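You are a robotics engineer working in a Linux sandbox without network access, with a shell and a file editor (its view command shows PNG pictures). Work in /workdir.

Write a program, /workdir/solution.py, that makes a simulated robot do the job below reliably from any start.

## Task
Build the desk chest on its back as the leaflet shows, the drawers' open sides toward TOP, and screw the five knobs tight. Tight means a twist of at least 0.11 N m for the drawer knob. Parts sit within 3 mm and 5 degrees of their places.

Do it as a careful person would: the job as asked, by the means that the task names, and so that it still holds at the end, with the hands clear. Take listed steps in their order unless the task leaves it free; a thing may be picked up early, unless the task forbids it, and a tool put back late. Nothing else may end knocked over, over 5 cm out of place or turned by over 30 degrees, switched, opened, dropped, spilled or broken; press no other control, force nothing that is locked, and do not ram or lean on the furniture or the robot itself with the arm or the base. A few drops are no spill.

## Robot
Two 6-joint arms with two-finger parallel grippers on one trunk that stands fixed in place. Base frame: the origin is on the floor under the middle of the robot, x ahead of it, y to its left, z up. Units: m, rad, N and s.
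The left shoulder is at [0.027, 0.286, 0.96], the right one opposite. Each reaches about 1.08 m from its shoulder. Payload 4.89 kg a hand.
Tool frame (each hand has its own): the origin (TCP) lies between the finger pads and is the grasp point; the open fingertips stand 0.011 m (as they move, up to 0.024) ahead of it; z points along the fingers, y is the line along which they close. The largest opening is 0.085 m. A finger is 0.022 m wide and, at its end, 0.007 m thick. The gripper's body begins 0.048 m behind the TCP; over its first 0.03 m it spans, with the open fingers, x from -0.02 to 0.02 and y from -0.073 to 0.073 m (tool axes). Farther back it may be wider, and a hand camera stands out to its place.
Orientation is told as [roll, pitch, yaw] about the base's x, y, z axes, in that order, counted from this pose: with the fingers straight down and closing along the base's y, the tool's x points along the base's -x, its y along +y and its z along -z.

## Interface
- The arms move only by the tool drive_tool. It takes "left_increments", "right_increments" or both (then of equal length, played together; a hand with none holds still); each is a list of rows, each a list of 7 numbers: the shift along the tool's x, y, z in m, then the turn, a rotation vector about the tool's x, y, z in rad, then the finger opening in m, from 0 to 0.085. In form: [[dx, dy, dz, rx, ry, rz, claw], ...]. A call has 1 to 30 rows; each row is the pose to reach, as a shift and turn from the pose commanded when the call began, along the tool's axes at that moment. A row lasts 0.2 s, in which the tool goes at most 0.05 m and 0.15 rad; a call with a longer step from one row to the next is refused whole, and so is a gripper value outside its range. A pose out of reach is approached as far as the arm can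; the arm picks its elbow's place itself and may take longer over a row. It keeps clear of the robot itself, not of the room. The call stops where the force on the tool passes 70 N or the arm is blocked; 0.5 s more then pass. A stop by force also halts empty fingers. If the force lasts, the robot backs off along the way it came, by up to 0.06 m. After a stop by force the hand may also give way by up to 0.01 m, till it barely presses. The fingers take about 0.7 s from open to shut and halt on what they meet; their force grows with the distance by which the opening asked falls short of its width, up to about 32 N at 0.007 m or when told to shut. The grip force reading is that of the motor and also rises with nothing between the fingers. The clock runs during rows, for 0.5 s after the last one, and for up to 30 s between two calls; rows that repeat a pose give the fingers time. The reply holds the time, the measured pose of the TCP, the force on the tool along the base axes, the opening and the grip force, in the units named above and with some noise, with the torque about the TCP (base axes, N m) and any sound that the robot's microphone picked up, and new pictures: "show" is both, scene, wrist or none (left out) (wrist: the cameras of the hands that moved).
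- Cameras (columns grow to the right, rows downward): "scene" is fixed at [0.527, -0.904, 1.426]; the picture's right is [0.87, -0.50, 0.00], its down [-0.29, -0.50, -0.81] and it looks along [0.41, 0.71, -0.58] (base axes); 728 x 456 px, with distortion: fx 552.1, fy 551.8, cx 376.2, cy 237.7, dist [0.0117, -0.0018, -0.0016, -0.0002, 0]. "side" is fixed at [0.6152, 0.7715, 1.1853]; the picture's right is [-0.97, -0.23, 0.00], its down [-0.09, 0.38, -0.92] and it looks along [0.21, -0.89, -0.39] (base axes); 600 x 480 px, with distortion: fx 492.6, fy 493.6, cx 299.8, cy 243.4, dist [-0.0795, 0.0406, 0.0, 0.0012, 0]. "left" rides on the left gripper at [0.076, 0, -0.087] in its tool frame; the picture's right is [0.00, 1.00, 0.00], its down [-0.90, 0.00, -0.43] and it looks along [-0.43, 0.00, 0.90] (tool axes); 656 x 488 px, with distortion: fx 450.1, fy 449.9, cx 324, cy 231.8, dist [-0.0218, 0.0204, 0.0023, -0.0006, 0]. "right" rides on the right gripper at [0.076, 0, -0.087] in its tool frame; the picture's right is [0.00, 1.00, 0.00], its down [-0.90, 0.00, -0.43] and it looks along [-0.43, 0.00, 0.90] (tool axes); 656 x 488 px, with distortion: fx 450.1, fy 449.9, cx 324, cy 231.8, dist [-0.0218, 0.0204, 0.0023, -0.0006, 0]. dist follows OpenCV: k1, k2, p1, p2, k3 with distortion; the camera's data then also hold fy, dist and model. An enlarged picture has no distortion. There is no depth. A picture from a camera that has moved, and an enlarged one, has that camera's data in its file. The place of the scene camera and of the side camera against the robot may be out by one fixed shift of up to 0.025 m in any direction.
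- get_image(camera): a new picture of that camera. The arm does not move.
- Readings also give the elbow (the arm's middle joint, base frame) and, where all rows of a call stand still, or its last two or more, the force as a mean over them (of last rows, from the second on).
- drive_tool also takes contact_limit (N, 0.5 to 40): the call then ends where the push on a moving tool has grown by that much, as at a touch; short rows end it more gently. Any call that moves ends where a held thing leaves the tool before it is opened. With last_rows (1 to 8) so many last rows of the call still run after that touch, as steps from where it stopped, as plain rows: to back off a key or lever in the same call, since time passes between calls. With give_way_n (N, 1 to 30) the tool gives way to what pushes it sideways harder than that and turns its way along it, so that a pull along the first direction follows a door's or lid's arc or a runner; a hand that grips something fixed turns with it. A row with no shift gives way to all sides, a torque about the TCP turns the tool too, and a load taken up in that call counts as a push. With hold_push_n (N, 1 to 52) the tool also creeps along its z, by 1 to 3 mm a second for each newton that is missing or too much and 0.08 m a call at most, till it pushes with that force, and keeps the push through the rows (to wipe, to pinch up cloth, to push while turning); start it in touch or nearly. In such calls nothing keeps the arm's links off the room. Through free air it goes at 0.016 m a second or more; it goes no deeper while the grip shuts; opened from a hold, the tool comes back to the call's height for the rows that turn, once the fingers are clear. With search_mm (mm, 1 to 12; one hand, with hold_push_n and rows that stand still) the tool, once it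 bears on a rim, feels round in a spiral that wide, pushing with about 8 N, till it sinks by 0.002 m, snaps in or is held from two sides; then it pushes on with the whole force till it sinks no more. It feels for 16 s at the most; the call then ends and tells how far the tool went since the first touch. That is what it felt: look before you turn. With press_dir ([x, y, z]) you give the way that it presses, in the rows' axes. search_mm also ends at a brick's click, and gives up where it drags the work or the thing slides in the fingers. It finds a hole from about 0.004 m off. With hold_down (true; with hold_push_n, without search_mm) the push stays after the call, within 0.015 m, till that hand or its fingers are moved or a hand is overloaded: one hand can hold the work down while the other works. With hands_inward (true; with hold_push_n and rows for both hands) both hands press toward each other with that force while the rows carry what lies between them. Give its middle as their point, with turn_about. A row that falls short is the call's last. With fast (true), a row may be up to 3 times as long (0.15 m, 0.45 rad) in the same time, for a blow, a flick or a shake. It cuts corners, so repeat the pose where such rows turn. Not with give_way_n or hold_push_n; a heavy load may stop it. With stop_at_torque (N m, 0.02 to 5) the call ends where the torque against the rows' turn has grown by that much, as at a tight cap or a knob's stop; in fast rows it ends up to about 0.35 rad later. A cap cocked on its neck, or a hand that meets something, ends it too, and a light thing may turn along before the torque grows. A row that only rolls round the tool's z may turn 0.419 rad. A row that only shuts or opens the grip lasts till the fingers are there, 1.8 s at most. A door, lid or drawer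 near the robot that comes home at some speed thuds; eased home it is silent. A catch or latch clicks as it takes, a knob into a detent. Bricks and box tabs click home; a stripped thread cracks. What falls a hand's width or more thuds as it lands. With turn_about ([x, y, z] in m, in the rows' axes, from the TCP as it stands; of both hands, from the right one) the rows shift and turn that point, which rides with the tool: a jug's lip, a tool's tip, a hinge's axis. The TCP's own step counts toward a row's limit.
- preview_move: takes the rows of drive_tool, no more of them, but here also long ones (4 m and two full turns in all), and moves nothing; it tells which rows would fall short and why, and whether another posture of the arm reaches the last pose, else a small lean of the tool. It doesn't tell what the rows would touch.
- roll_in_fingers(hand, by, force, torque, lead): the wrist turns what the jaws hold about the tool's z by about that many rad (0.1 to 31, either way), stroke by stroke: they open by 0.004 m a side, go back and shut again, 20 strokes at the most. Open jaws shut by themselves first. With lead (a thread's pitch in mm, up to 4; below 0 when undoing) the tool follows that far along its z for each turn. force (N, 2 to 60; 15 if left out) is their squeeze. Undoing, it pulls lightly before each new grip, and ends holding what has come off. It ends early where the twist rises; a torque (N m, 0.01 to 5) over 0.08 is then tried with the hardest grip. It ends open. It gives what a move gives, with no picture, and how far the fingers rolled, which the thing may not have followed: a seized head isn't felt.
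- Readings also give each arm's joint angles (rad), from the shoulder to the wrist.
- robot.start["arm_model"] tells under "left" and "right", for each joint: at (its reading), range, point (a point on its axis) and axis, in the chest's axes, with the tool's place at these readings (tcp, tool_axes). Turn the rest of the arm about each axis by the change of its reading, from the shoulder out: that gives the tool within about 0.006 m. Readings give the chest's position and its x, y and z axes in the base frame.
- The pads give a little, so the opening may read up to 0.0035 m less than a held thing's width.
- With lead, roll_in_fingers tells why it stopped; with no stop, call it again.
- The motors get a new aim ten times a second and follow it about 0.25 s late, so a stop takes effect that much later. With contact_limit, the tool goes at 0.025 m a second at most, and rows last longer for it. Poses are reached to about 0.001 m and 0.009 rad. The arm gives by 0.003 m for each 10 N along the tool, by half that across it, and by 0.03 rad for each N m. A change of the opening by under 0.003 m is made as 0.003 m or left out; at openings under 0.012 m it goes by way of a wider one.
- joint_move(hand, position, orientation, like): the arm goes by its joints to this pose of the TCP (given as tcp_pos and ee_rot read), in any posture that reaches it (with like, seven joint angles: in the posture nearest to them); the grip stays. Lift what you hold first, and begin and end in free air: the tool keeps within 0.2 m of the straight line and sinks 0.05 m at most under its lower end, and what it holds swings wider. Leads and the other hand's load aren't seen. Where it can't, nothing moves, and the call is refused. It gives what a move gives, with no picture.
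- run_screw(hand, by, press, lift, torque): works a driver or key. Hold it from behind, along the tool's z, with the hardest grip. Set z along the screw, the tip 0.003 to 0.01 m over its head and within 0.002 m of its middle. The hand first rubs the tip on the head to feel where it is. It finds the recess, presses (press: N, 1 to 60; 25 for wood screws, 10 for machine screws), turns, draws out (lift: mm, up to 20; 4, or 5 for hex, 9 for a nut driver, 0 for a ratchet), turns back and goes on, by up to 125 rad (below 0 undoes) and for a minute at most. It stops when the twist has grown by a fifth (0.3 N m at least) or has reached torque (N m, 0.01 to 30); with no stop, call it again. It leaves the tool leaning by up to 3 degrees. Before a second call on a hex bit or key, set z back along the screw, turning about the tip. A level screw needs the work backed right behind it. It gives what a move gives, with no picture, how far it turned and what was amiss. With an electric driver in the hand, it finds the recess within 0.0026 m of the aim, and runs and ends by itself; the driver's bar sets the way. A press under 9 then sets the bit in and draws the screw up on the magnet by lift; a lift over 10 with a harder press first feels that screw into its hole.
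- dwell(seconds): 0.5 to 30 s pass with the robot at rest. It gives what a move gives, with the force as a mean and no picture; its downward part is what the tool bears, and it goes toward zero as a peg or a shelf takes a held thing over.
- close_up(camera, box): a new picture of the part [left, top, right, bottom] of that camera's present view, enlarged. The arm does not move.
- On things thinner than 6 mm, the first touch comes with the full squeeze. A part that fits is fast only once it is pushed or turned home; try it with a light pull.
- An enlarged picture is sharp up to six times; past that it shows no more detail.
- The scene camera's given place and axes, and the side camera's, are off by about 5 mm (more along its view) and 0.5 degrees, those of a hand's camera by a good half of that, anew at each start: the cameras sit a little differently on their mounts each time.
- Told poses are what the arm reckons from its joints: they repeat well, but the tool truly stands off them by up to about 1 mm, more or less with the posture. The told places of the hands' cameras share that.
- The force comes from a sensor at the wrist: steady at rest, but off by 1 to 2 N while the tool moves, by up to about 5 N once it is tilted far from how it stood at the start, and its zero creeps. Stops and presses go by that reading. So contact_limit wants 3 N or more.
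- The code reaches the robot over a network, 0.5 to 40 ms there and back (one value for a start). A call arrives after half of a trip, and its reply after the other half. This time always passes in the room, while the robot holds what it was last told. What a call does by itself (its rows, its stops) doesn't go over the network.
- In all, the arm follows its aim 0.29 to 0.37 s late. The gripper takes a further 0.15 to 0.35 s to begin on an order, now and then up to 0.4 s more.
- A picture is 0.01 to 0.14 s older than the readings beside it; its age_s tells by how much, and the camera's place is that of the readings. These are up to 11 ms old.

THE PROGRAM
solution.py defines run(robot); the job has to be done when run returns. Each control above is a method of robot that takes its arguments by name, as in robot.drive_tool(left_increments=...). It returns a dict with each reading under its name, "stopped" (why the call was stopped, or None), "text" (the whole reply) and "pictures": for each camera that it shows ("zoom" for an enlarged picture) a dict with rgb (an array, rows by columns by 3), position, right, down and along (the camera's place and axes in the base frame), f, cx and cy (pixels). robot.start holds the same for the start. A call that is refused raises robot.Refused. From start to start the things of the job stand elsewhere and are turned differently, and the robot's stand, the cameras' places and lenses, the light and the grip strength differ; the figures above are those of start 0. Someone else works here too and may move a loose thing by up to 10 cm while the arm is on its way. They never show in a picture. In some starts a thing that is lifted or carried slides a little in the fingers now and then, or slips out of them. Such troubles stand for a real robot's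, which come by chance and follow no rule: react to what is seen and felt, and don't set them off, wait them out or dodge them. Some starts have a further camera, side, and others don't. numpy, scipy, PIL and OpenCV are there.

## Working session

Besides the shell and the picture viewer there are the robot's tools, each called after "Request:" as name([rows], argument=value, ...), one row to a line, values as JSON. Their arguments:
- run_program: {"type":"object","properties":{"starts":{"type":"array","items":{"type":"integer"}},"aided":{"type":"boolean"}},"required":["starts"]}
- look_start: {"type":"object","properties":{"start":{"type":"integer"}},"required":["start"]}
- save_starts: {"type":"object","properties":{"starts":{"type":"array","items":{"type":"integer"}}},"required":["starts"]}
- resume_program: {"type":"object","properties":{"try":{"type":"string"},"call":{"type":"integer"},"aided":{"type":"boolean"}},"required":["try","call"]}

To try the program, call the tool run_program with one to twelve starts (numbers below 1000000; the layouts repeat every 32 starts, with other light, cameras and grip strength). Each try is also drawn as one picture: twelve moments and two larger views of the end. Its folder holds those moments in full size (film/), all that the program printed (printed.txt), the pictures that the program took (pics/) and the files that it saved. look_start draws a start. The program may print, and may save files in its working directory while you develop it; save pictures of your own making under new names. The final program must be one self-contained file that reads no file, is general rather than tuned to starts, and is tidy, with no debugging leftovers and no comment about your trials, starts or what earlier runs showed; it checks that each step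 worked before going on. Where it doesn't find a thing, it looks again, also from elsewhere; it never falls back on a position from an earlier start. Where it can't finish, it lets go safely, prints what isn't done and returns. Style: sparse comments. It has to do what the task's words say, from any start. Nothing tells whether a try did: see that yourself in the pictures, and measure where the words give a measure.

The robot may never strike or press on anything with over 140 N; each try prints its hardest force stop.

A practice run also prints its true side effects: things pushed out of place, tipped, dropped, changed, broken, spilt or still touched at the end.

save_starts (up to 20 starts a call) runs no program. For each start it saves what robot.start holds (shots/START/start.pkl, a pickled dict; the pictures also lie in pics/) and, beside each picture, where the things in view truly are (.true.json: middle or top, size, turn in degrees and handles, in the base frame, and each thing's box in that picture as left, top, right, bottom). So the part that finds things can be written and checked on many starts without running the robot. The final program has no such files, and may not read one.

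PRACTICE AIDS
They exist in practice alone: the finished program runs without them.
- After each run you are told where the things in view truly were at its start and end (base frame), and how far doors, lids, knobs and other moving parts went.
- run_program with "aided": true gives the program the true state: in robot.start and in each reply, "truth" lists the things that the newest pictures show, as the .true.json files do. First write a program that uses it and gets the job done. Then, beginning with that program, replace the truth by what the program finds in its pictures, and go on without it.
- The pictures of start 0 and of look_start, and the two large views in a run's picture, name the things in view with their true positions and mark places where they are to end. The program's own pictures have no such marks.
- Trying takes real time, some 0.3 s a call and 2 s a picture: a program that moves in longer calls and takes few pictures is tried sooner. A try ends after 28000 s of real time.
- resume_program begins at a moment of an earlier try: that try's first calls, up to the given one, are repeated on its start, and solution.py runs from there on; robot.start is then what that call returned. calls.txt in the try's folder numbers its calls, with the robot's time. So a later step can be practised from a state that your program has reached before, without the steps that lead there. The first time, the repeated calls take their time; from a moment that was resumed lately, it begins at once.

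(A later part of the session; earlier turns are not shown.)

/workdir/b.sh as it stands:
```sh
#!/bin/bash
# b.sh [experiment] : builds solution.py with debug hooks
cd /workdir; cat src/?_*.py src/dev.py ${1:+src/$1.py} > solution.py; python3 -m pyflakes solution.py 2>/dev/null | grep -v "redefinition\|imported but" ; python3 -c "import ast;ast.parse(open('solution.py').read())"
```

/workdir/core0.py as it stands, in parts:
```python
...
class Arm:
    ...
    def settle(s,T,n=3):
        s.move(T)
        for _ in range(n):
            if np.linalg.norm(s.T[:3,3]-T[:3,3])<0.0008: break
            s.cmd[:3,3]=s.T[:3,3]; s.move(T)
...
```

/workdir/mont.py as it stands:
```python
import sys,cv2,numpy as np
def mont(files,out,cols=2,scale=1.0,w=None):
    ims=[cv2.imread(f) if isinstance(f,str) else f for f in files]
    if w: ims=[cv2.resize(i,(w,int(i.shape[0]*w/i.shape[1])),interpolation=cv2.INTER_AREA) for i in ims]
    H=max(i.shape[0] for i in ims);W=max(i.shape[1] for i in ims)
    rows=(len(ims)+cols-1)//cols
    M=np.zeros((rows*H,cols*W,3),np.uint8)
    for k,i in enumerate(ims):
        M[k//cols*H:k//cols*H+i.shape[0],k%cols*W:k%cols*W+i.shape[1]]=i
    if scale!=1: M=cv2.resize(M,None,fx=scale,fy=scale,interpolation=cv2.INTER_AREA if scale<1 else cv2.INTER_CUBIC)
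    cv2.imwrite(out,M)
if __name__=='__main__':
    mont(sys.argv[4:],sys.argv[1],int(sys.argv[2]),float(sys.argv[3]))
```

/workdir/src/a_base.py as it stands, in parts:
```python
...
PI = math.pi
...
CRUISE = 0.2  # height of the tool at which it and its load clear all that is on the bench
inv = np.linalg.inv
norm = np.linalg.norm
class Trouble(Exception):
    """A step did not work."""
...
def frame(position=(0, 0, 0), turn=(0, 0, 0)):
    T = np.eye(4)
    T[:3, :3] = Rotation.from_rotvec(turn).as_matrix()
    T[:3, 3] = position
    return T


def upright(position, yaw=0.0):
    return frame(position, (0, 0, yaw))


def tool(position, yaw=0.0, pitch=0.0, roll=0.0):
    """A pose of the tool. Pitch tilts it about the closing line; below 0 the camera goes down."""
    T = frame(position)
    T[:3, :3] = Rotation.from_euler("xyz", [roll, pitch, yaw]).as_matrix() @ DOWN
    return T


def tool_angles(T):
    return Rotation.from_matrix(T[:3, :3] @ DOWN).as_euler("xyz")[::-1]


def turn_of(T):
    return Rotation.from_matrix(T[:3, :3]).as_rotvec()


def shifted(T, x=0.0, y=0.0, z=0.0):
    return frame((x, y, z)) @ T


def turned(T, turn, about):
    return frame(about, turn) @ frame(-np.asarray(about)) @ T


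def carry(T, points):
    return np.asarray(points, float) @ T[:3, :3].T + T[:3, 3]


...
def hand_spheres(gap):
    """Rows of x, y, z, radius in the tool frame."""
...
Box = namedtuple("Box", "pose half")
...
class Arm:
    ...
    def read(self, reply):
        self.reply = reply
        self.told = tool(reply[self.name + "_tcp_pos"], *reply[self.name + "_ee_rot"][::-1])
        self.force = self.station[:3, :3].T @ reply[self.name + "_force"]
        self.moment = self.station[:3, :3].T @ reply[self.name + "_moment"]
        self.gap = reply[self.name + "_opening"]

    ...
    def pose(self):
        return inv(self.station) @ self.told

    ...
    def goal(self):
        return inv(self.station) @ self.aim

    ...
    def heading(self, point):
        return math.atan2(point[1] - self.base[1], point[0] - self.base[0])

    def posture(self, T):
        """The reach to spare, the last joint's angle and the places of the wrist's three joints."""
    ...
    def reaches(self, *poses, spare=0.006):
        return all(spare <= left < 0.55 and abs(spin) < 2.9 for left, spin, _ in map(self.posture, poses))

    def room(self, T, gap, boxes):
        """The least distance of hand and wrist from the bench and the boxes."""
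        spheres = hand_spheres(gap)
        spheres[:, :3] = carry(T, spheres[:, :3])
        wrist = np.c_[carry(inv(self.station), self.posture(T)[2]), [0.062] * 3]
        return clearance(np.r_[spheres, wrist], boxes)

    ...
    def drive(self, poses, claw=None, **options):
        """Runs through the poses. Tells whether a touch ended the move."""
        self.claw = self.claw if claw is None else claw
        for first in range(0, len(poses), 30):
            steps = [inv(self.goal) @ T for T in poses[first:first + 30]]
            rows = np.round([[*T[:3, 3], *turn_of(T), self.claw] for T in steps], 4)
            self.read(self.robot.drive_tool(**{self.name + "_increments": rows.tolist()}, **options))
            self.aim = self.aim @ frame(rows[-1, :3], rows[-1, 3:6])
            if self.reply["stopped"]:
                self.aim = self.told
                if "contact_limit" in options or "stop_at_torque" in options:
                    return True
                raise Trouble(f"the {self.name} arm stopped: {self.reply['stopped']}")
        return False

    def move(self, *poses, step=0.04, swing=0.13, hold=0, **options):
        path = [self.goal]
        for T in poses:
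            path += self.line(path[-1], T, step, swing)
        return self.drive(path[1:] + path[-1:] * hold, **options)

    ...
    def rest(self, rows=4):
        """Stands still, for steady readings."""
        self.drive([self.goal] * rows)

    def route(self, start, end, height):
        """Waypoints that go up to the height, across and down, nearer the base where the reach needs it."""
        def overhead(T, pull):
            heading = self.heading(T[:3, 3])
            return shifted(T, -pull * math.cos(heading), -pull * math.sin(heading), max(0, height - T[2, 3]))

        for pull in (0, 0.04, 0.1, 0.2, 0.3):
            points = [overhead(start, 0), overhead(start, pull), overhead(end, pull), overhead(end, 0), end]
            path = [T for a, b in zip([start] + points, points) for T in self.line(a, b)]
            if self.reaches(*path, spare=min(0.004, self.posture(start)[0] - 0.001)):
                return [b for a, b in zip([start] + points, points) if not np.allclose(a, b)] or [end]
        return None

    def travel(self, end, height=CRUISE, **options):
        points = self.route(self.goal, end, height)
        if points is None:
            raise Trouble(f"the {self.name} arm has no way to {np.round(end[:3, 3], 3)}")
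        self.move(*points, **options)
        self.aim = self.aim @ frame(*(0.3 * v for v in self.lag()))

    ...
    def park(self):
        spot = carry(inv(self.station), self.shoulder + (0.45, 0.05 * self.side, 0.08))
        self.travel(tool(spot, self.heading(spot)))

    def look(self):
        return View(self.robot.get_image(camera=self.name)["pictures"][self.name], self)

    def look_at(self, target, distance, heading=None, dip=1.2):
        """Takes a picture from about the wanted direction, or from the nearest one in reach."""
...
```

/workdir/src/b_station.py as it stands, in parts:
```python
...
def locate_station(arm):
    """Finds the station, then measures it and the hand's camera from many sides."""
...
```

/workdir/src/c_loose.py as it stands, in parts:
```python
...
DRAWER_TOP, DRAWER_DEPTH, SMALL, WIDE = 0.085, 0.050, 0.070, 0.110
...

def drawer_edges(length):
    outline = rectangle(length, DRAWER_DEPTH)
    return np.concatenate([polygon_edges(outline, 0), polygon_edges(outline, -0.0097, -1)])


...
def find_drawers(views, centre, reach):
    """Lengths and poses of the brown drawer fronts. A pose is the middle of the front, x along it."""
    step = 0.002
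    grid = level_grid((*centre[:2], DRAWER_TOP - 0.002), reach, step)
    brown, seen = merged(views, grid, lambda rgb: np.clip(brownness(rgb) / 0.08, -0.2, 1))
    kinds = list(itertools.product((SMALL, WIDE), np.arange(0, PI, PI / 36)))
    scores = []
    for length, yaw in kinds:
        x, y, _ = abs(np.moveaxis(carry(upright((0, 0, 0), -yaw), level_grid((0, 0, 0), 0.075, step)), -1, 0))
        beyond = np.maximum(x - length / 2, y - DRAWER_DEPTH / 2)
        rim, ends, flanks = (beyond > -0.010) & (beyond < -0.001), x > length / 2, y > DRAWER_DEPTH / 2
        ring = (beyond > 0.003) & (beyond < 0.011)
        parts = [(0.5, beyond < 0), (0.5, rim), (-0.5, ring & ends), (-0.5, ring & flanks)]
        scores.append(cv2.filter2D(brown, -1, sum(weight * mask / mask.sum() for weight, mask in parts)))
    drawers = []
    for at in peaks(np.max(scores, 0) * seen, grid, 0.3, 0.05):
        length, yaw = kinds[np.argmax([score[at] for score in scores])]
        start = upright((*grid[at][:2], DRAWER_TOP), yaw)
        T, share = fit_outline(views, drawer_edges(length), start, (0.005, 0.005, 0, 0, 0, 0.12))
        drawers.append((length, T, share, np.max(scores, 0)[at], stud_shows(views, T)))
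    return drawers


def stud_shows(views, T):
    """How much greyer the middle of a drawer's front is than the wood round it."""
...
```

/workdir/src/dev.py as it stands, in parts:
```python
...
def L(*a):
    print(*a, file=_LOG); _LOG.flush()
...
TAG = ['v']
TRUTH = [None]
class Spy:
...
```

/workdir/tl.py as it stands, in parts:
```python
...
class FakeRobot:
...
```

```bash
cd /workdir && cat > tmp/t4.py <<'E'
from tl import *
r=FakeRobot(0); a=Arm(r,'left')
for O in ((0.9005,-0.1),(0.9005,-0.05)):
  a.station=frame((*O,0.74)); print(O)
  for pitch in (0.2,0.4,0.6,0.8,1.0):
    line='p%.1f'%pitch
    for off in (0,0.03,0.06):
      line+=' | off%.2f'%off
      for lean in (0,0.05,0.1,0.15,0.2,0.25):
        P=upright((0.111-0.004,0.32,0.089),PI/2)@tool((off,0,0.002),0,pitch)
        P=turned(P,(0,-lean,0),P[:3,3]); line+='%4d'%(1000*min(a.posture(P)[0],a.posture(shifted(P,-0.015*lean,0,0.015))[0]))
    print(line)
E
python3 tmp/t4.py; python3 mont.py tmp/a.png 3 0.9 runs/005_start1/r1_z0.png runs/005_start1/r2_z0.png runs/005_start1/r3_z0.png 2>/dev/null; ls runs/005_start1/ | grep '^r.*png' | tr '\n' ' '
```

```text
(0.9005, -0.1)
p0.2 | off0.00 -42 -28 -16  -4   7  18 | off0.03 -37 -24 -11   0  12  23 | off0.06 -34 -21  -8   4  15  26
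p0.4 | off0.00 -34 -21  -9   1  12  23 | off0.03 -31 -18  -6   4  15  26 | off0.06 -29 -17  -4   6  17  28
p0.6 | off0.00 -28 -16  -5   4  14  23 | off0.03 -26 -15  -4   5  15  25 | off0.06 -26 -15  -3   6  16  26
p0.8 | off0.00 -24 -14  -5   3  11  19 | off0.03 -24 -14  -5   3  12  20 | off0.06 -26 -15  -6   2  11  19
p1.0 | off0.00 -24 -16  -8  -1   5  11 | off0.03 -26 -17 -10  -2   4  10 | off0.06 -29 -20 -12  -5   1   8
(0.9005, -0.05)
p0.2 | off0.00 -35 -22  -9   2  14  25 | off0.03 -32 -19  -6   5  17  28 | off0.06 -31 -17  -4   7  19  30
p0.4 | off0.00 -30 -17  -5   6  17  27 | off0.03 -29 -16  -3   7  18  29 | off0.06 -29 -16  -3   8  19  30
p0.6 | off0.00 -26 -15  -3   6  16  26 | off0.03 -27 -15  -4   6  16  26 | off0.06 -28 -16  -5   5  15  25
p0.8 | off0.00 -25 -15  -5   3  11  20 | off0.03 -27 -17  -7   1  10  18 | off0.06 -30 -20 -10  -1   7  16
p1.0 | off0.00 -28 -19 -11  -4   2   9 | off0.03 -31 -23 -15  -7   0   6 | off0.06 -36 -27 -19 -12  -4   2
r0.png r0_z0.png r0_z1.png r0_z2.png r0_z3.png r1.png r1_z0.png r1_z1.png r1_z2.png r2.png r2_z0.png r2_z1.png r2_z2.png r2_z3.png r3.png r3_z0.png r3_z1.png r3_z2.png r4.png r4_z0.png r4_z1.png 
```

```bash
cd /workdir && python3 - <<'E'
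import cv2,numpy as np
ims=[cv2.imread(f'runs/003_start0/{n}.png')[::-1,::-1] for n in ('a0','b0','b1','b2','b3','b4')]
ims=[cv2.resize(i,(600,446),interpolation=cv2.INTER_AREA) for i in ims]
cv2.imwrite('tmp/a.png',np.vstack([np.hstack(ims[:3]),np.hstack(ims[3:])]))
E
```

```text
(no output)
```

View /workdir/tmp/a.png

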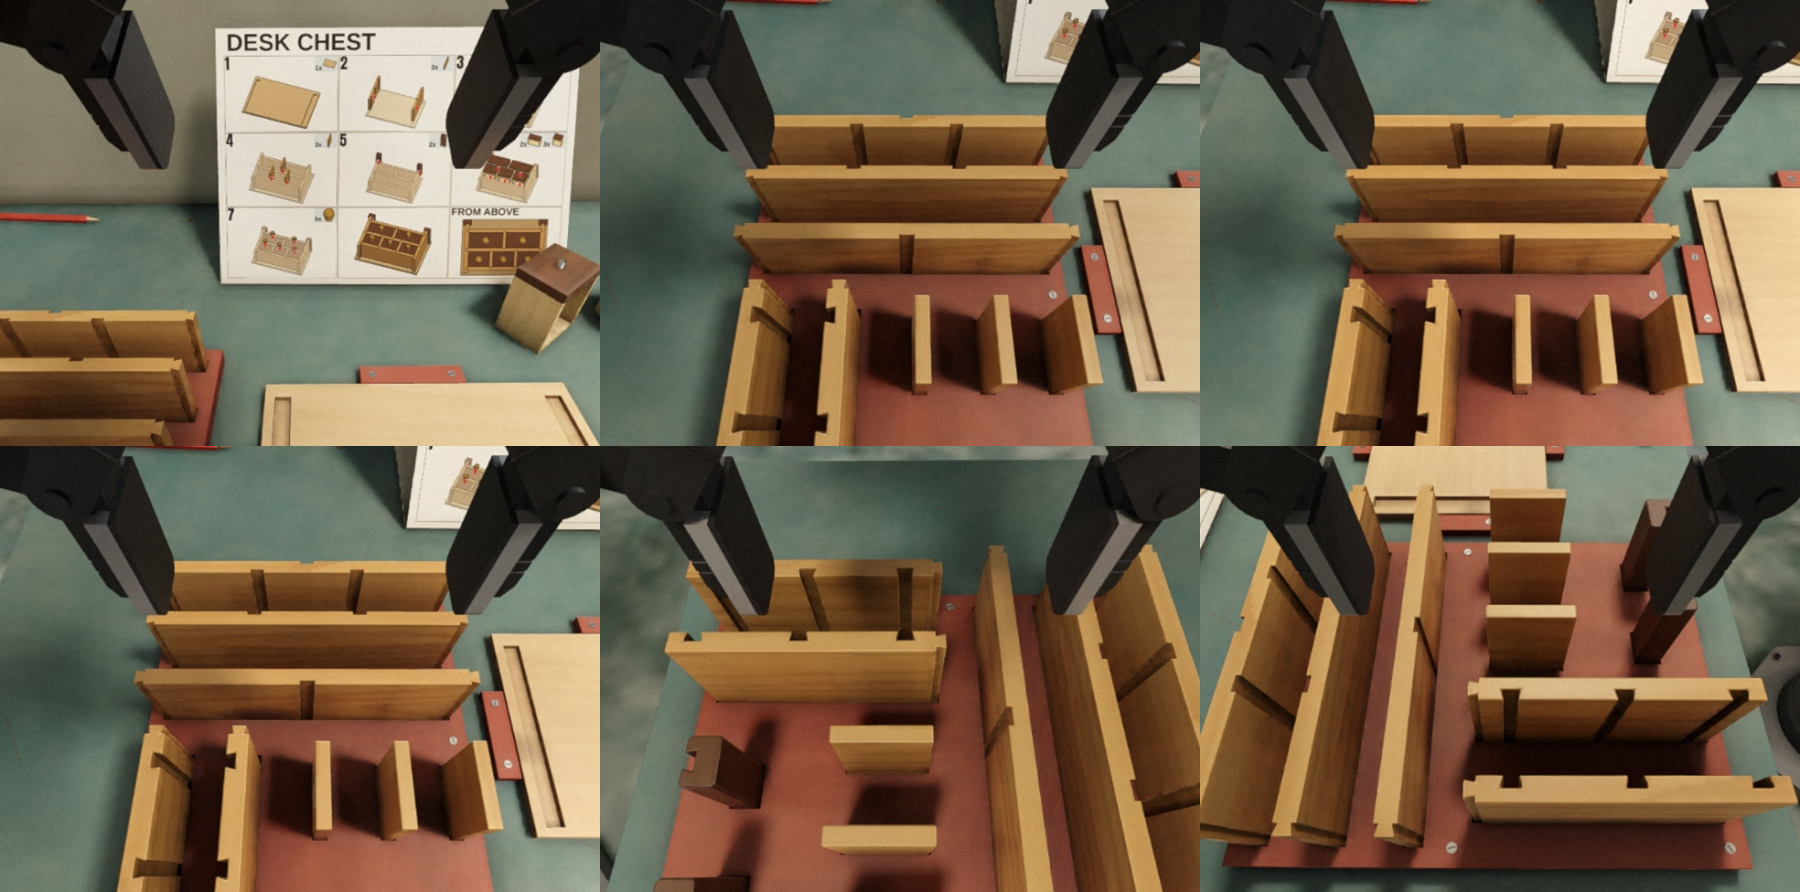

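```bash
cd /workdir && python3 - <<'E'
s=open('src/a_base.py').read()
s=s.replace('''    def route(self, start''','''    def settle(self, T, lever=0.05):
        """Moves to T and takes out what the joints fall short of it."""
        self.move(T)
        for _ in range(3):
            miss = inv(T) @ self.pose
            if norm(miss[:3, 3]) + lever * norm(turn_of(miss)) < 0.0007:
                break
            self.aim = self.told
            self.move(T)

    def route(self, start''',1)
s=s.replace('''                if "contact_limit" in options or "stop_at_torque" in options:
''','''                if "contact_limit" in options or "stop_at_torque" in options:
''')
open('src/a_base.py','w').write(s)
s=open('src/c_loose.py').read()
s=s.replace('''        drawers.append((length, T, share, np.max(scores, 0)[at], stud_shows(views, T)))
''','''        if share > 0.6 and stud_shows(views, T) > 0.04:
            drawers.append(Drawer(length, T))
''')
s=s.replace('''def drawer_edges(''','''class Drawer(namedtuple("Drawer", "length pose")):
    """The pose is the middle of the front, with x along it."""

    @property
    def box(self):
        return Box(shifted(self.pose, z=-0.038), np.array([self.length / 2, DRAWER_DEPTH / 2, 0.047]))


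def drawer_edges(''',1)
s=s.replace('''"""Lengths and poses of the brown drawer fronts. A pose is the middle of the front, x along it."""''','''"""The drawers that stand on the bench, by their brown fronts."""''')
open('src/c_loose.py','w').write(s)
E
cat > src/d_carcass.py <<'E'


# ---------------------------------------------------------------- the carcass

RIM = 0.095  # top of the finished carcass
Kind = namedtuple("Kind", "length width height yaw rack_top guide grip offsets")
Part = namedtuple("Part", "name kind rack place")
SIDE = Kind(0.165, 0.014, 0.090, 0, 0.094, 0.005, -0.005, (0, -0.02, -0.04))
BOARD = Kind(0.245, 0.012, 0.085, PI / 2, 0.089, 0.085, 0, (0, 0.025, -0.025, 0.05, -0.05, 0.07, -0.07))
DIVIDER = Kind(0.056, 0.010, 0.085, 0, 0.089, 0.085, 0.007, (0,))
FOOT = Kind(0.020, 0.028, 0.085, 0, 0.089, 0.085, -0.001, (0,))
PARTS = [
    Part("right side", SIDE, (-0.1095, 0.365), (0, -0.1235)),
    Part("left side", SIDE, (-0.1095, 0.420), (0, 0.1235)),
    Part("floor", BOARD, (0.011, 0.320), (0.0575, 0)),
    Part("top", BOARD, (0.061, 0.320), (-0.0685, 0)),
    Part("shelf", BOARD, (0.111, 0.320), (-0.0055, 0)),
    Part("right divider", DIVIDER, (-0.064, 0.206), (-0.037, -0.0405)),
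    Part("left divider", DIVIDER, (-0.064, 0.258), (-0.037, 0.0405)),
    Part("lower divider", DIVIDER, (-0.064, 0.310), (0.026, 0)),
    Part("right foot", FOOT, (-0.159, 0.225), (0.0865, -0.1235)),
    Part("left foot", FOOT, (-0.159, 0.295), (0.0865, 0.1235)),
]
Grip = namedtuple("Grip", "cost arm hold lean")  # hold: the tool's pose in the frame of the thing


def racked(part):
    return upright((*part.rack, part.kind.rack_top), part.kind.yaw)


def seated(part):
    return upright((*part.place, RIM), part.kind.yaw)


def part_box(part, T):
    kind = part.kind
    return Box(shifted(T, z=-kind.height / 2), np.array([kind.length, kind.width, kind.height]) / 2)


def leaning(T, lean):
    """The tool's pose on a part in the rack that is tipped toward the robot, to be within reach."""
    return shifted(turned(T, (0, -lean, 0), T[:3, 3]), x=-0.025 * lean)


def way_out(T, lean):
    if not lean:
        return [shifted(T, z=0.02), shifted(T, z=CRUISE - T[2, 3])]
    T = leaning(T, lean)
    return [shifted(T, -0.001, 0, 0.017), shifted(T, -0.06, 0, 0.02), shifted(T, -0.06, 0, CRUISE - T[2, 3])]


def aligned(hold):
    """The hold once the pads have centred and squared what is between them."""
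    flip = 0 if hold[1, 1] > 0 else PI
    pitch = tool_angles(upright((0, 0, 0), flip) @ hold)[1]
    return tool((hold[0, 3], 0, hold[2, 3]), flip, pitch)


def close_on(arm, T, opening, width, above=0.035):
    """Comes down onto a thing with open fingers and grips it."""
    arm.travel(shifted(T, z=above), claw=opening)
    if arm.move(T, step=0.005, contact_limit=10):
        arm.move(shifted(T, z=above))
        raise Trouble("the fingers met something on their way down")
    arm.settle(T)
    taken = arm.pose
    arm.grip(0)
    if not -0.004 < arm.gap - width < 0.003:
        arm.grip(opening)
        arm.move(shifted(T, z=above))
        raise Trouble("the fingers did not close on the thing")
    return taken


def enter(arm, seat, guide, lever):
    """Brings the load into the mouth of its guides; tells whether it went in."""
    arm.settle(shifted(seat, z=guide + 0.004), lever)
    arm.rest()
    force, moment = arm.force, arm.moment
    for depth in (0.002, 0.004, 0.007):
        target = shifted(seat, z=max(guide - depth, -0.001))
        arm.move(target, step=0.002, hold=3)
        twist = abs((arm.moment - moment) @ seat[:3, 1])
        if twist > 0.25 or arm.force[2] - force[2] > 12:
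            break
        if arm.pose[2, 3] - seat[2, 3] < guide - 0.003 and twist < 0.2:
            return True
    arm.move(shifted(seat, z=guide + 0.005), step=0.004)
    return False


def slide_home(arm, seat):
    """Pushes the load down its guides, yielding to them sideways. Gives the height left."""
    for limit in (10, 14, 18):
        drift = arm.pose[:3, 3] - arm.goal[:3, 3]
        seat = shifted(seat, *drift[:2] * (abs(drift[:2]) > 0.0007))
        arm.move(shifted(seat, z=-0.004), step=0.005, contact_limit=limit)
        left = arm.pose[2, 3] - seat[2, 3]
        if left < 0.0015:
            break
        arm.move(shifted(seat, z=left + 0.001))
    return left


class Carcass:
    def __init__(self, bench):
        self.bench = bench

    def grips(self, part):
        """The ways to take the part from the rack and the ways to put it in, best first."""
        kind, takes, puts = part.kind, [], []
        boxes = self.bench.boxes(part)
        for arm, flip, pitch, offset in itertools.product(self.bench.arms, (0, PI), np.arange(-8, 9) / 10, kind.offsets):
            hold = tool((offset, 0, kind.grip + max(0, abs(pitch) - 0.6) * 0.018), flip, pitch)
            cost = pitch ** 2 + 2 * max(0, -pitch - 0.6) + 150 * offset ** 2

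            def spare(*poses):
                if arm.reaches(*poses) and arm.room(poses[0], kind.width + 0.02, boxes) > 0.001:
                    return min(arm.posture(T)[0] for T in poses)

            put, take = seated(part) @ hold, racked(part) @ hold
            reach = spare(put, shifted(put, z=CRUISE - put[2, 3]))
            if reach:
                puts.append(Grip(cost + 0.004 / reach, arm, hold, 0))
            for lean in (0, 0.1, 0.13, 0.16, 0.19, 0.22) if kind is BOARD else (0,):
                reach = spare(leaning(take, lean), *way_out(take, lean))
                if reach:
                    takes.append(Grip(cost + 0.004 / reach + 20 * lean, arm, hold, lean))
                    break
        return takes, puts

    def plan(self, part):
        """One grip to take and one to put; if they differ, the part changes hands on its way."""
        takes, puts = self.grips(part)
        middle = self.meeting(part)
        pairs = sorted(itertools.product(takes, puts), key=lambda pair: pair[0].cost + pair[1].cost
                       + (pair[0].arm is not pair[1].arm))
        for take, put in pairs:
            if take.arm is put.arm:
                if take.hold is put.hold:
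                    return take, put
            elif part.kind is BOARD and abs(take.hold[0, 3] - put.hold[0, 3]) > 0.07:
                hands = [hand_spheres(0.035) for _ in range(2)]
                for hand, grip in zip(hands, (take, put)):
                    hand[:, :3] = carry(grip.hold, hand[:, :3])
                gaps = norm(hands[0][:, None, :3] - hands[1][:, :3], axis=-1) - hands[0][:, None, 3] - hands[1][:, 3]
                if gaps.min() > 0.04 and all(grip.arm.reaches(middle @ grip.hold) and grip.hold[0, 2] * grip.arm.side < -0.3
                                             for grip in (take, put)):
                    return take, put
        raise Trouble(f"the {part.name} is out of reach")

    def meeting(self, part):
        between = np.mean([arm.base for arm in self.bench.arms], 0)
        return upright((between[0] + 0.68, between[1], CRUISE + 0.01), part.kind.yaw)

    def fit(self, part):
        take, put = self.plan(part)
        kind, arm = part.kind, take.arm
        opening = kind.width + 0.02
        self.bench.clear_for(arm)
        start = racked(part) @ take.hold
        taken = close_on(arm, leaning(start, take.lean), opening, kind.width)
        hold = aligned(take.hold @ inv(leaning(start, take.lean)) @ taken)
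        first, *rest = way_out(start, take.lean)
        if arm.move(first, step=0.005, contact_limit=35):
            raise Trouble(f"the {part.name} sticks in the rack")
        arm.move(*rest)
        if put.arm is not arm:
            arm.travel(self.meeting(part) @ hold)
            arm.settle(arm.goal, 0.12)
            held = arm.pose @ inv(hold)
            hold = aligned(inv(held) @ close_on(put.arm, held @ put.hold, opening, kind.width))
            arm.grip(opening)
            arm.move(shifted(arm.goal, z=0.04))
            arm = put.arm
            self.bench.clear_for(arm)
        seat = seated(part) @ hold
        arm.travel(shifted(seat, z=kind.guide + 0.015))
        self.bench.over(part, arm, hold)
        for x, y in ((0, 0), (1.5, 0), (-1.5, 0), (0, 1.5), (0, -1.5), (3, 0), (-3, 0)):
            if enter(arm, shifted(seat, x / 1000, y / 1000), kind.guide, kind.length / 2):
                break
        else:
            raise Trouble(f"the {part.name} does not go in")
        left = slide_home(arm, shifted(seat, x / 1000, y / 1000))
        arm.move(shifted(arm.goal, z=0.002))
        arm.grip(opening)
        arm.move(shifted(arm.goal, z=0.04))
        self.bench.parts[part] = seated(part)
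        self.bench.done(part, arm, (x, y), left)
E
cat > src/g_job.py <<'E'


# ---------------------------------------------------------------- the job

class Bench:
    """The two arms, and what is known to stand on the bench."""

    def __init__(self, robot):
        self.arms = self.left, self.right = Arm(robot, "left"), Arm(robot, "right")
        self.parts = {part: racked(part) for part in PARTS}
        self.drawers = []
        self.parked = []

    def clear_for(self, arm):
        other = self.left if arm is self.right else self.right
        if other not in self.parked:
            other.park()
        self.parked = [other]

    def boxes(self, but=None):
        return ([part_box(part, T) for part, T in self.parts.items() if part is not but]
                + [drawer.box for drawer in self.drawers if drawer is not but])

    def survey(self):
        self.clear_for(self.right)
        spots = ((-0.08, -0.05, 0.3, 1.3), (0.05, -0.2, 0.5, 1.15), (-0.02, -0.42, 0, 1.3), (0.12, -0.42, -0.3, 1.1),
                 (0.0, -0.25, -0.7, 1.15))
        return [self.right.look_at((x, y, 0), 0.5, heading, dip) for x, y, heading, dip in spots]
E
cat > src/x2.py <<'E'

def over(self, part, arm, hold):
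    TAG[0] = 'over'; arm.look()
    P = arm.pose @ inv(hold)
    c = carry(arm.station @ P, (0, 0, -part.kind.height / 2))
    t = min(TRUTH[0], key=lambda t: norm(np.array(t['centre']) - c))
    L('OVER', part.name, arm.name, 'hold', hold[:3, 3], tool_angles(hold), 'truth-belief', ((np.array(t['centre']) - c) * 1000).round(1), t['yaw'], t['tilt'])
def done(self, part, arm, off, left):
    TAG[0] = 'in'; c = seated(part)[:3, 3]
    arm.look_at(c, 0.27, arm.heading(c) * (1 if part.kind is not BOARD else 0.3), 0.9)
    c = carry(arm.station, c - (0, 0, part.kind.height / 2))
    t = min(TRUTH[0], key=lambda t: norm(np.array(t['centre']) - c))
    msg = 'DONE %s %s %s left %.1f err %s t%.0f' % (part.name, arm.name, off, left * 1000, ((np.array(t['centre']) - c) * 1000).round(1), arm.reply['time'])
    L(msg); print(msg)
Bench.over, Bench.done = over, done
def run(robot):
    robot = Spy(robot)
    b = Bench(robot)
    for arm in b.arms:
        TAG[0] = 'cal'; b.clear_for(arm); locate_station(arm)
    TAG[0] = 'sur'
    b.drawers = find_drawers(b.survey(), (0.02, -0.25), (0.33, 0.45))
    print(len(b.drawers), 'drawers')
    for part in PARTS:
        L('PART', part.name)
        Carcass(b).fit(part)
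E
cat > tmp/t5.py <<'E'
from tl import *
import time
for O in ((0.9,-0.1),(0.9,-0.05),(0.85,-0.1),(0.85,-0.05),(0.85,0),(0.85,0.05),(0.9,0),(0.9,0.05),(0.8,0.1)):
    b=Bench(FakeRobot(0))
    for a in b.arms: a.station=frame((*O,0.74))
    out=[]; t0=time.time()
    for part in PARTS:
        try:
            g=Carcass(b).plan(part)
            f=lambda g:'%s%+.1f/%d%s%s'%(g.arm.name[0],tool_angles(g.hold)[1],g.hold[0,3]*1000,'f' if g.hold[1,1]<0 else '','~%.2f'%g.lean if g.lean else '')
            out.append(f(g[0])+('>'+f(g[1]) if g[0].arm is not g[1].arm else ''))
        except Trouble: out.append('NONE')
        b.parts[part]=seated(part)
    print(O,' '.join(out),round(time.time()-t0,1))
E
python3 tmp/t5.py
```

```text
(0.9, -0.1) r-0.6/-20 l-0.3/0 l-0.4/50f>r+0.8/-50f l+0.8/0 l+0.7/25~0.16 r-0.3/0 l-0.3/0 l-0.6/0 r-0.3/0 l-0.6/0 1.1
(0.9, -0.05) l-0.6/-40 l-0.2/0 l-0.4/25f>r+0.8/-70f l+0.8/0 l+0.5/25~0.16 l-0.4/0 l-0.2/0 l-0.5/0 r-0.4/0 l-0.5/0 1.1
(0.85, -0.1) r-0.4/-20 l-0.1/0 l+0.8/25 l+0.2/0 l+0.8/0 r-0.2/0 l-0.2/0 l-0.4/0 r-0.2/0 l-0.4/0 1.2
(0.85, -0.05) l-0.5/-20 l-0.1/0 l+0.7/25 l+0.1/0 l+0.8/0 l-0.2/0 l-0.1/0 l-0.3/0 r-0.2/0 l-0.3/0 1.1
(0.85, 0) l-0.4/0 l-0.1/0 l+0.6/0 l+0.0/0 l+0.2/0~0.10 l-0.1/0 l-0.1/0 l-0.2/0 r-0.3/0 l-0.3/0 1.1
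(0.85, 0.05) l-0.3/0 l+0.0/0 l+0.4/0 l+0.0/0 l+0.1/0~0.10 l-0.1/0 l+0.0/0 l-0.2/0 r-0.4/0 l-0.2/0 1.1
(0.9, 0) l-0.5/-20 l-0.2/0 NONE l+0.1/0~0.10 l+0.5/0~0.16 l-0.3/0 l-0.1/0 l-0.4/0 r-0.4/0 l-0.4/0 1.0
(0.9, 0.05) l-0.4/-20 l-0.1/0 l+0.8/70 l+0.1/0~0.10 l+0.3/0~0.16 l-0.2/0 l-0.1/0 l-0.3/0 r-0.6/0 l-0.4/0 1.1
(0.8, 0.1) l-0.1/0 l+0.0/0 l+0.1/0 l+0.0/0 l+0.0/0 l+0.0/0 l+0.0/0 l+0.0/0 l-0.3/0 l-0.1/0 1.2
```

```bash
cd /workdir && python3 - <<'E'
s=open('src/d_carcass.py').read()
s=s.replace('''def way_out(T, lean):
    if not lean:
        return [shifted(T, z=0.02), shifted(T, z=CRUISE - T[2, 3])]
    T = leaning(T, lean)
    return [shifted(T, -0.001, 0, 0.017), shifted(T, -0.06, 0, 0.02), shifted(T, -0.06, 0, CRUISE - T[2, 3])]
''','''def way_out(part, T, lean):
    """Out of the slot and up; a board first comes nearer, where the rack is empty by then."""
    pull = min(0.06, part.rack[0] + 0.015) if part.kind is BOARD else 0
    return [shifted(T, -0.005 * lean, 0, 0.018), shifted(T, -pull, 0, 0.025), shifted(T, -pull, 0, CRUISE - T[2, 3])]
''')
s=s.replace("spare(leaning(take, lean), *way_out(take, lean))","spare(leaning(take, lean), *way_out(part, leaning(take, lean), lean))")
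s=s.replace('''        start = racked(part) @ take.hold
        taken = close_on(arm, leaning(start, take.lean), opening, kind.width)
        hold = aligned(take.hold @ inv(leaning(start, take.lean)) @ taken)
        first, *rest = way_out(start, take.lean)
''','''        start = leaning(racked(part) @ take.hold, take.lean)
        hold = aligned(take.hold @ inv(start) @ close_on(arm, start, opening, kind.width))
        first, *rest = way_out(part, start, take.lean)
''')
s=s.replace("np.arange(-8, 9) / 10","np.arange(-8, 11) / 10").replace("0.07, -0.07))","0.07, -0.07, 0.09, -0.09))").replace("2 * max(0, -pitch - 0.6)","2 * max(0, -pitch - 0.6, pitch - 0.8)")
s=s.replace("for lean in (0, 0.1, 0.13, 0.16, 0.19, 0.22)","for lean in (0, 0.05, 0.1, 0.13, 0.16, 0.19, 0.22)")
s=s.replace('''        pairs = sorted(itertools.product(takes, puts), key=lambda pair: pair[0].cost + pair[1].cost
                       + (pair[0].arm is not pair[1].arm))
''','''        pairs = sorted(itertools.product(takes, puts), key=lambda pair: pair[0].cost + pair[1].cost
                       + 2 * (pair[0].arm is not pair[1].arm))
''')
open('src/d_carcass.py','w').write(s)
E
python3 tmp/t5.py; ./b.sh x2
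```

```text
(0.9, -0.1) r-0.6/-20 l-0.3/0 l-0.4/50f>r+0.8/-50f l+0.4/0 l+0.7/25~0.16 r-0.3/0 l-0.3/0 l-0.6/0 r-0.3/0 l-0.6/0 1.7
(0.9, -0.05) l-0.6/-40 l-0.2/0 l-0.4/25f>r+0.8/-70f l+0.3/0 l+0.5/25~0.16 l-0.4/0 l-0.2/0 l-0.5/0 r-0.4/0 l-0.5/0 1.6
(0.85, -0.1) r-0.4/-20 l-0.1/0 l+0.8/25 l+0.2/0 l+0.5/0 r-0.2/0 l-0.2/0 l-0.4/0 r-0.2/0 l-0.4/0 1.8
(0.85, -0.05) l-0.5/-20 l-0.1/0 l+0.7/25 l+0.1/0 l+0.3/0 l-0.2/0 l-0.1/0 l-0.3/0 r-0.2/0 l-0.3/0 1.8
(0.85, 0) l-0.4/0 l-0.1/0 l+0.6/0 l+0.0/0 l+0.2/0 l-0.1/0 l-0.1/0 l-0.2/0 r-0.3/0 l-0.3/0 1.8
(0.85, 0.05) l-0.3/0 l+0.0/0 l+0.4/0 l+0.0/0 l+0.1/0 l-0.1/0 l+0.0/0 l-0.2/0 r-0.4/0 l-0.2/0 1.8
(0.9, 0) l-0.5/-20 l-0.2/0 l+1.0/50 l+0.2/0 l+0.5/0~0.16 l-0.3/0 l-0.1/0 l-0.4/0 r-0.4/0 l-0.4/0 1.7
(0.9, 0.05) l-0.4/-20 l-0.1/0 l+0.9/50 l+0.1/0 l+0.3/0~0.16 l-0.2/0 l-0.1/0 l-0.3/0 r-0.6/0 l-0.4/0 1.7
(0.8, 0.1) l-0.1/0 l+0.0/0 l+0.1/0 l+0.0/0 l+0.0/0 l+0.0/0 l+0.0/0 l+0.0/0 l-0.3/0 l-0.1/0 2.1
```

Request:
run_program(starts=[0], aided=true)

```text
start 0: the program crashed; ended at 186 s after 127 calls; force stops 0; side effects: none; picture: runs/018_start0/film.png
truly, at the start (base frame, m): chest side middle [0.79, 0.32, 0.789], turned 90.0 degrees; chest side middle [0.789, 0.265, 0.789], turned -90.0 degrees; chest top middle [0.96, 0.22, 0.787], turned -90.0 degrees; chest shelf middle [1.01, 0.22, 0.787], turned -90.0 degrees; chest floor middle [0.91, 0.22, 0.787], turned -90.0 degrees; drawer divider middle [0.835, 0.21, 0.786], turned -90.0 degrees; drawer divider middle [0.835, 0.158, 0.786], turned -90.0 degrees; drawer divider middle [0.835, 0.106, 0.786], turned -90.0 degrees; chest foot middle [0.74, 0.195, 0.787], turned -90.0 degrees; chest foot middle [0.74, 0.125, 0.787], turned -90.0 degrees; small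 drawer middle [1.075, -0.25, 0.787], turned -55.0 degrees; small drawer middle [0.794, -0.46, 0.787], turned 157.0 degrees; small drawer middle [0.903, -0.335, 0.787], turned -67.0 degrees; wide drawer middle [1.073, -0.386, 0.787], turned -89.0 degrees; wide drawer middle [0.961, -0.44, 0.787], turned -156.0 degrees; drawer knob middle [0.785, -0.311, 0.751], turned 155.0 degrees
truly, at the end (base frame, m): chest side middle [0.899, 0.023, 0.79], turned 90.0 degrees; chest side middle [0.9, -0.224, 0.79], turned -90.0 degrees; chest top middle [0.96, 0.22, 0.787], turned -90.0 degrees; chest shelf middle [1.01, 0.22, 0.787], turned -90.0 degrees; chest floor middle [0.958, -0.101, 0.792], turned -90.0 degrees; drawer divider middle [0.835, 0.21, 0.786], turned -90.0 degrees; drawer divider middle [0.835, 0.158, 0.786], turned -90.0 degrees; drawer divider middle [0.835, 0.106, 0.786], turned -90.0 degrees; chest foot middle [0.74, 0.195, 0.787], turned -90.0 degrees; chest foot middle [0.74, 0.125, 0.787], turned -90.0 degrees; small drawer middle [1.075, -0.25, 0.787], turned -55.0 degrees; small drawer middle [0.794, -0.46, 0.787], turned 157.0 degrees; small drawer middle [0.903, -0.335, 0.787], turned -67.0 degrees; wide drawer middle [1.073, -0.386, 0.787], turned -89.0 degrees; wide drawer middle [0.961, -0.44, 0.787], turned -156.0 degrees; drawer knob middle [0.785, -0.311, 0.751], turned 155.0 degrees
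5 drawers
DONE right side right (0, 0) left -0.1 err [-0.1  1.4 -0.3] t92
DONE left side left (0, 0) left -0.2 err [0.4 0.7 0.4] t126
DONE floor right (0, 0) left -0.2 err [ 0.4  1.  -0.7] t182
Traceback (most recent call last):
  File "solution.py", line 867, in run
    Carcass(b).fit(part)
    ~~~~~~~~~~~~~~^^^^^^
  File "solution.py", line 745, in fit
    hold = aligned(take.hold @ inv(start) @ close_on(arm, start, opening, kind.width))
                                            ~~~~~~~~^^^^^^^^^^^^^^^^^^^^^^^^^^^^^^^^^
  File "solution.py", line 644, in close_on
    arm.travel(shifted(T, z=above), claw=opening)
    ~~~~~~~~~~^^^^^^^^^^^^^^^^^^^^^^^^^^^^^^^^^^^
  File "solution.py", line 367, in travel
    raise Trouble(f"the {self.name} arm has no way to {np.round(end[:3, 3], 3)}")
<run_path>.Trouble: the left arm has no way to [0.061 0.32  0.124]
```

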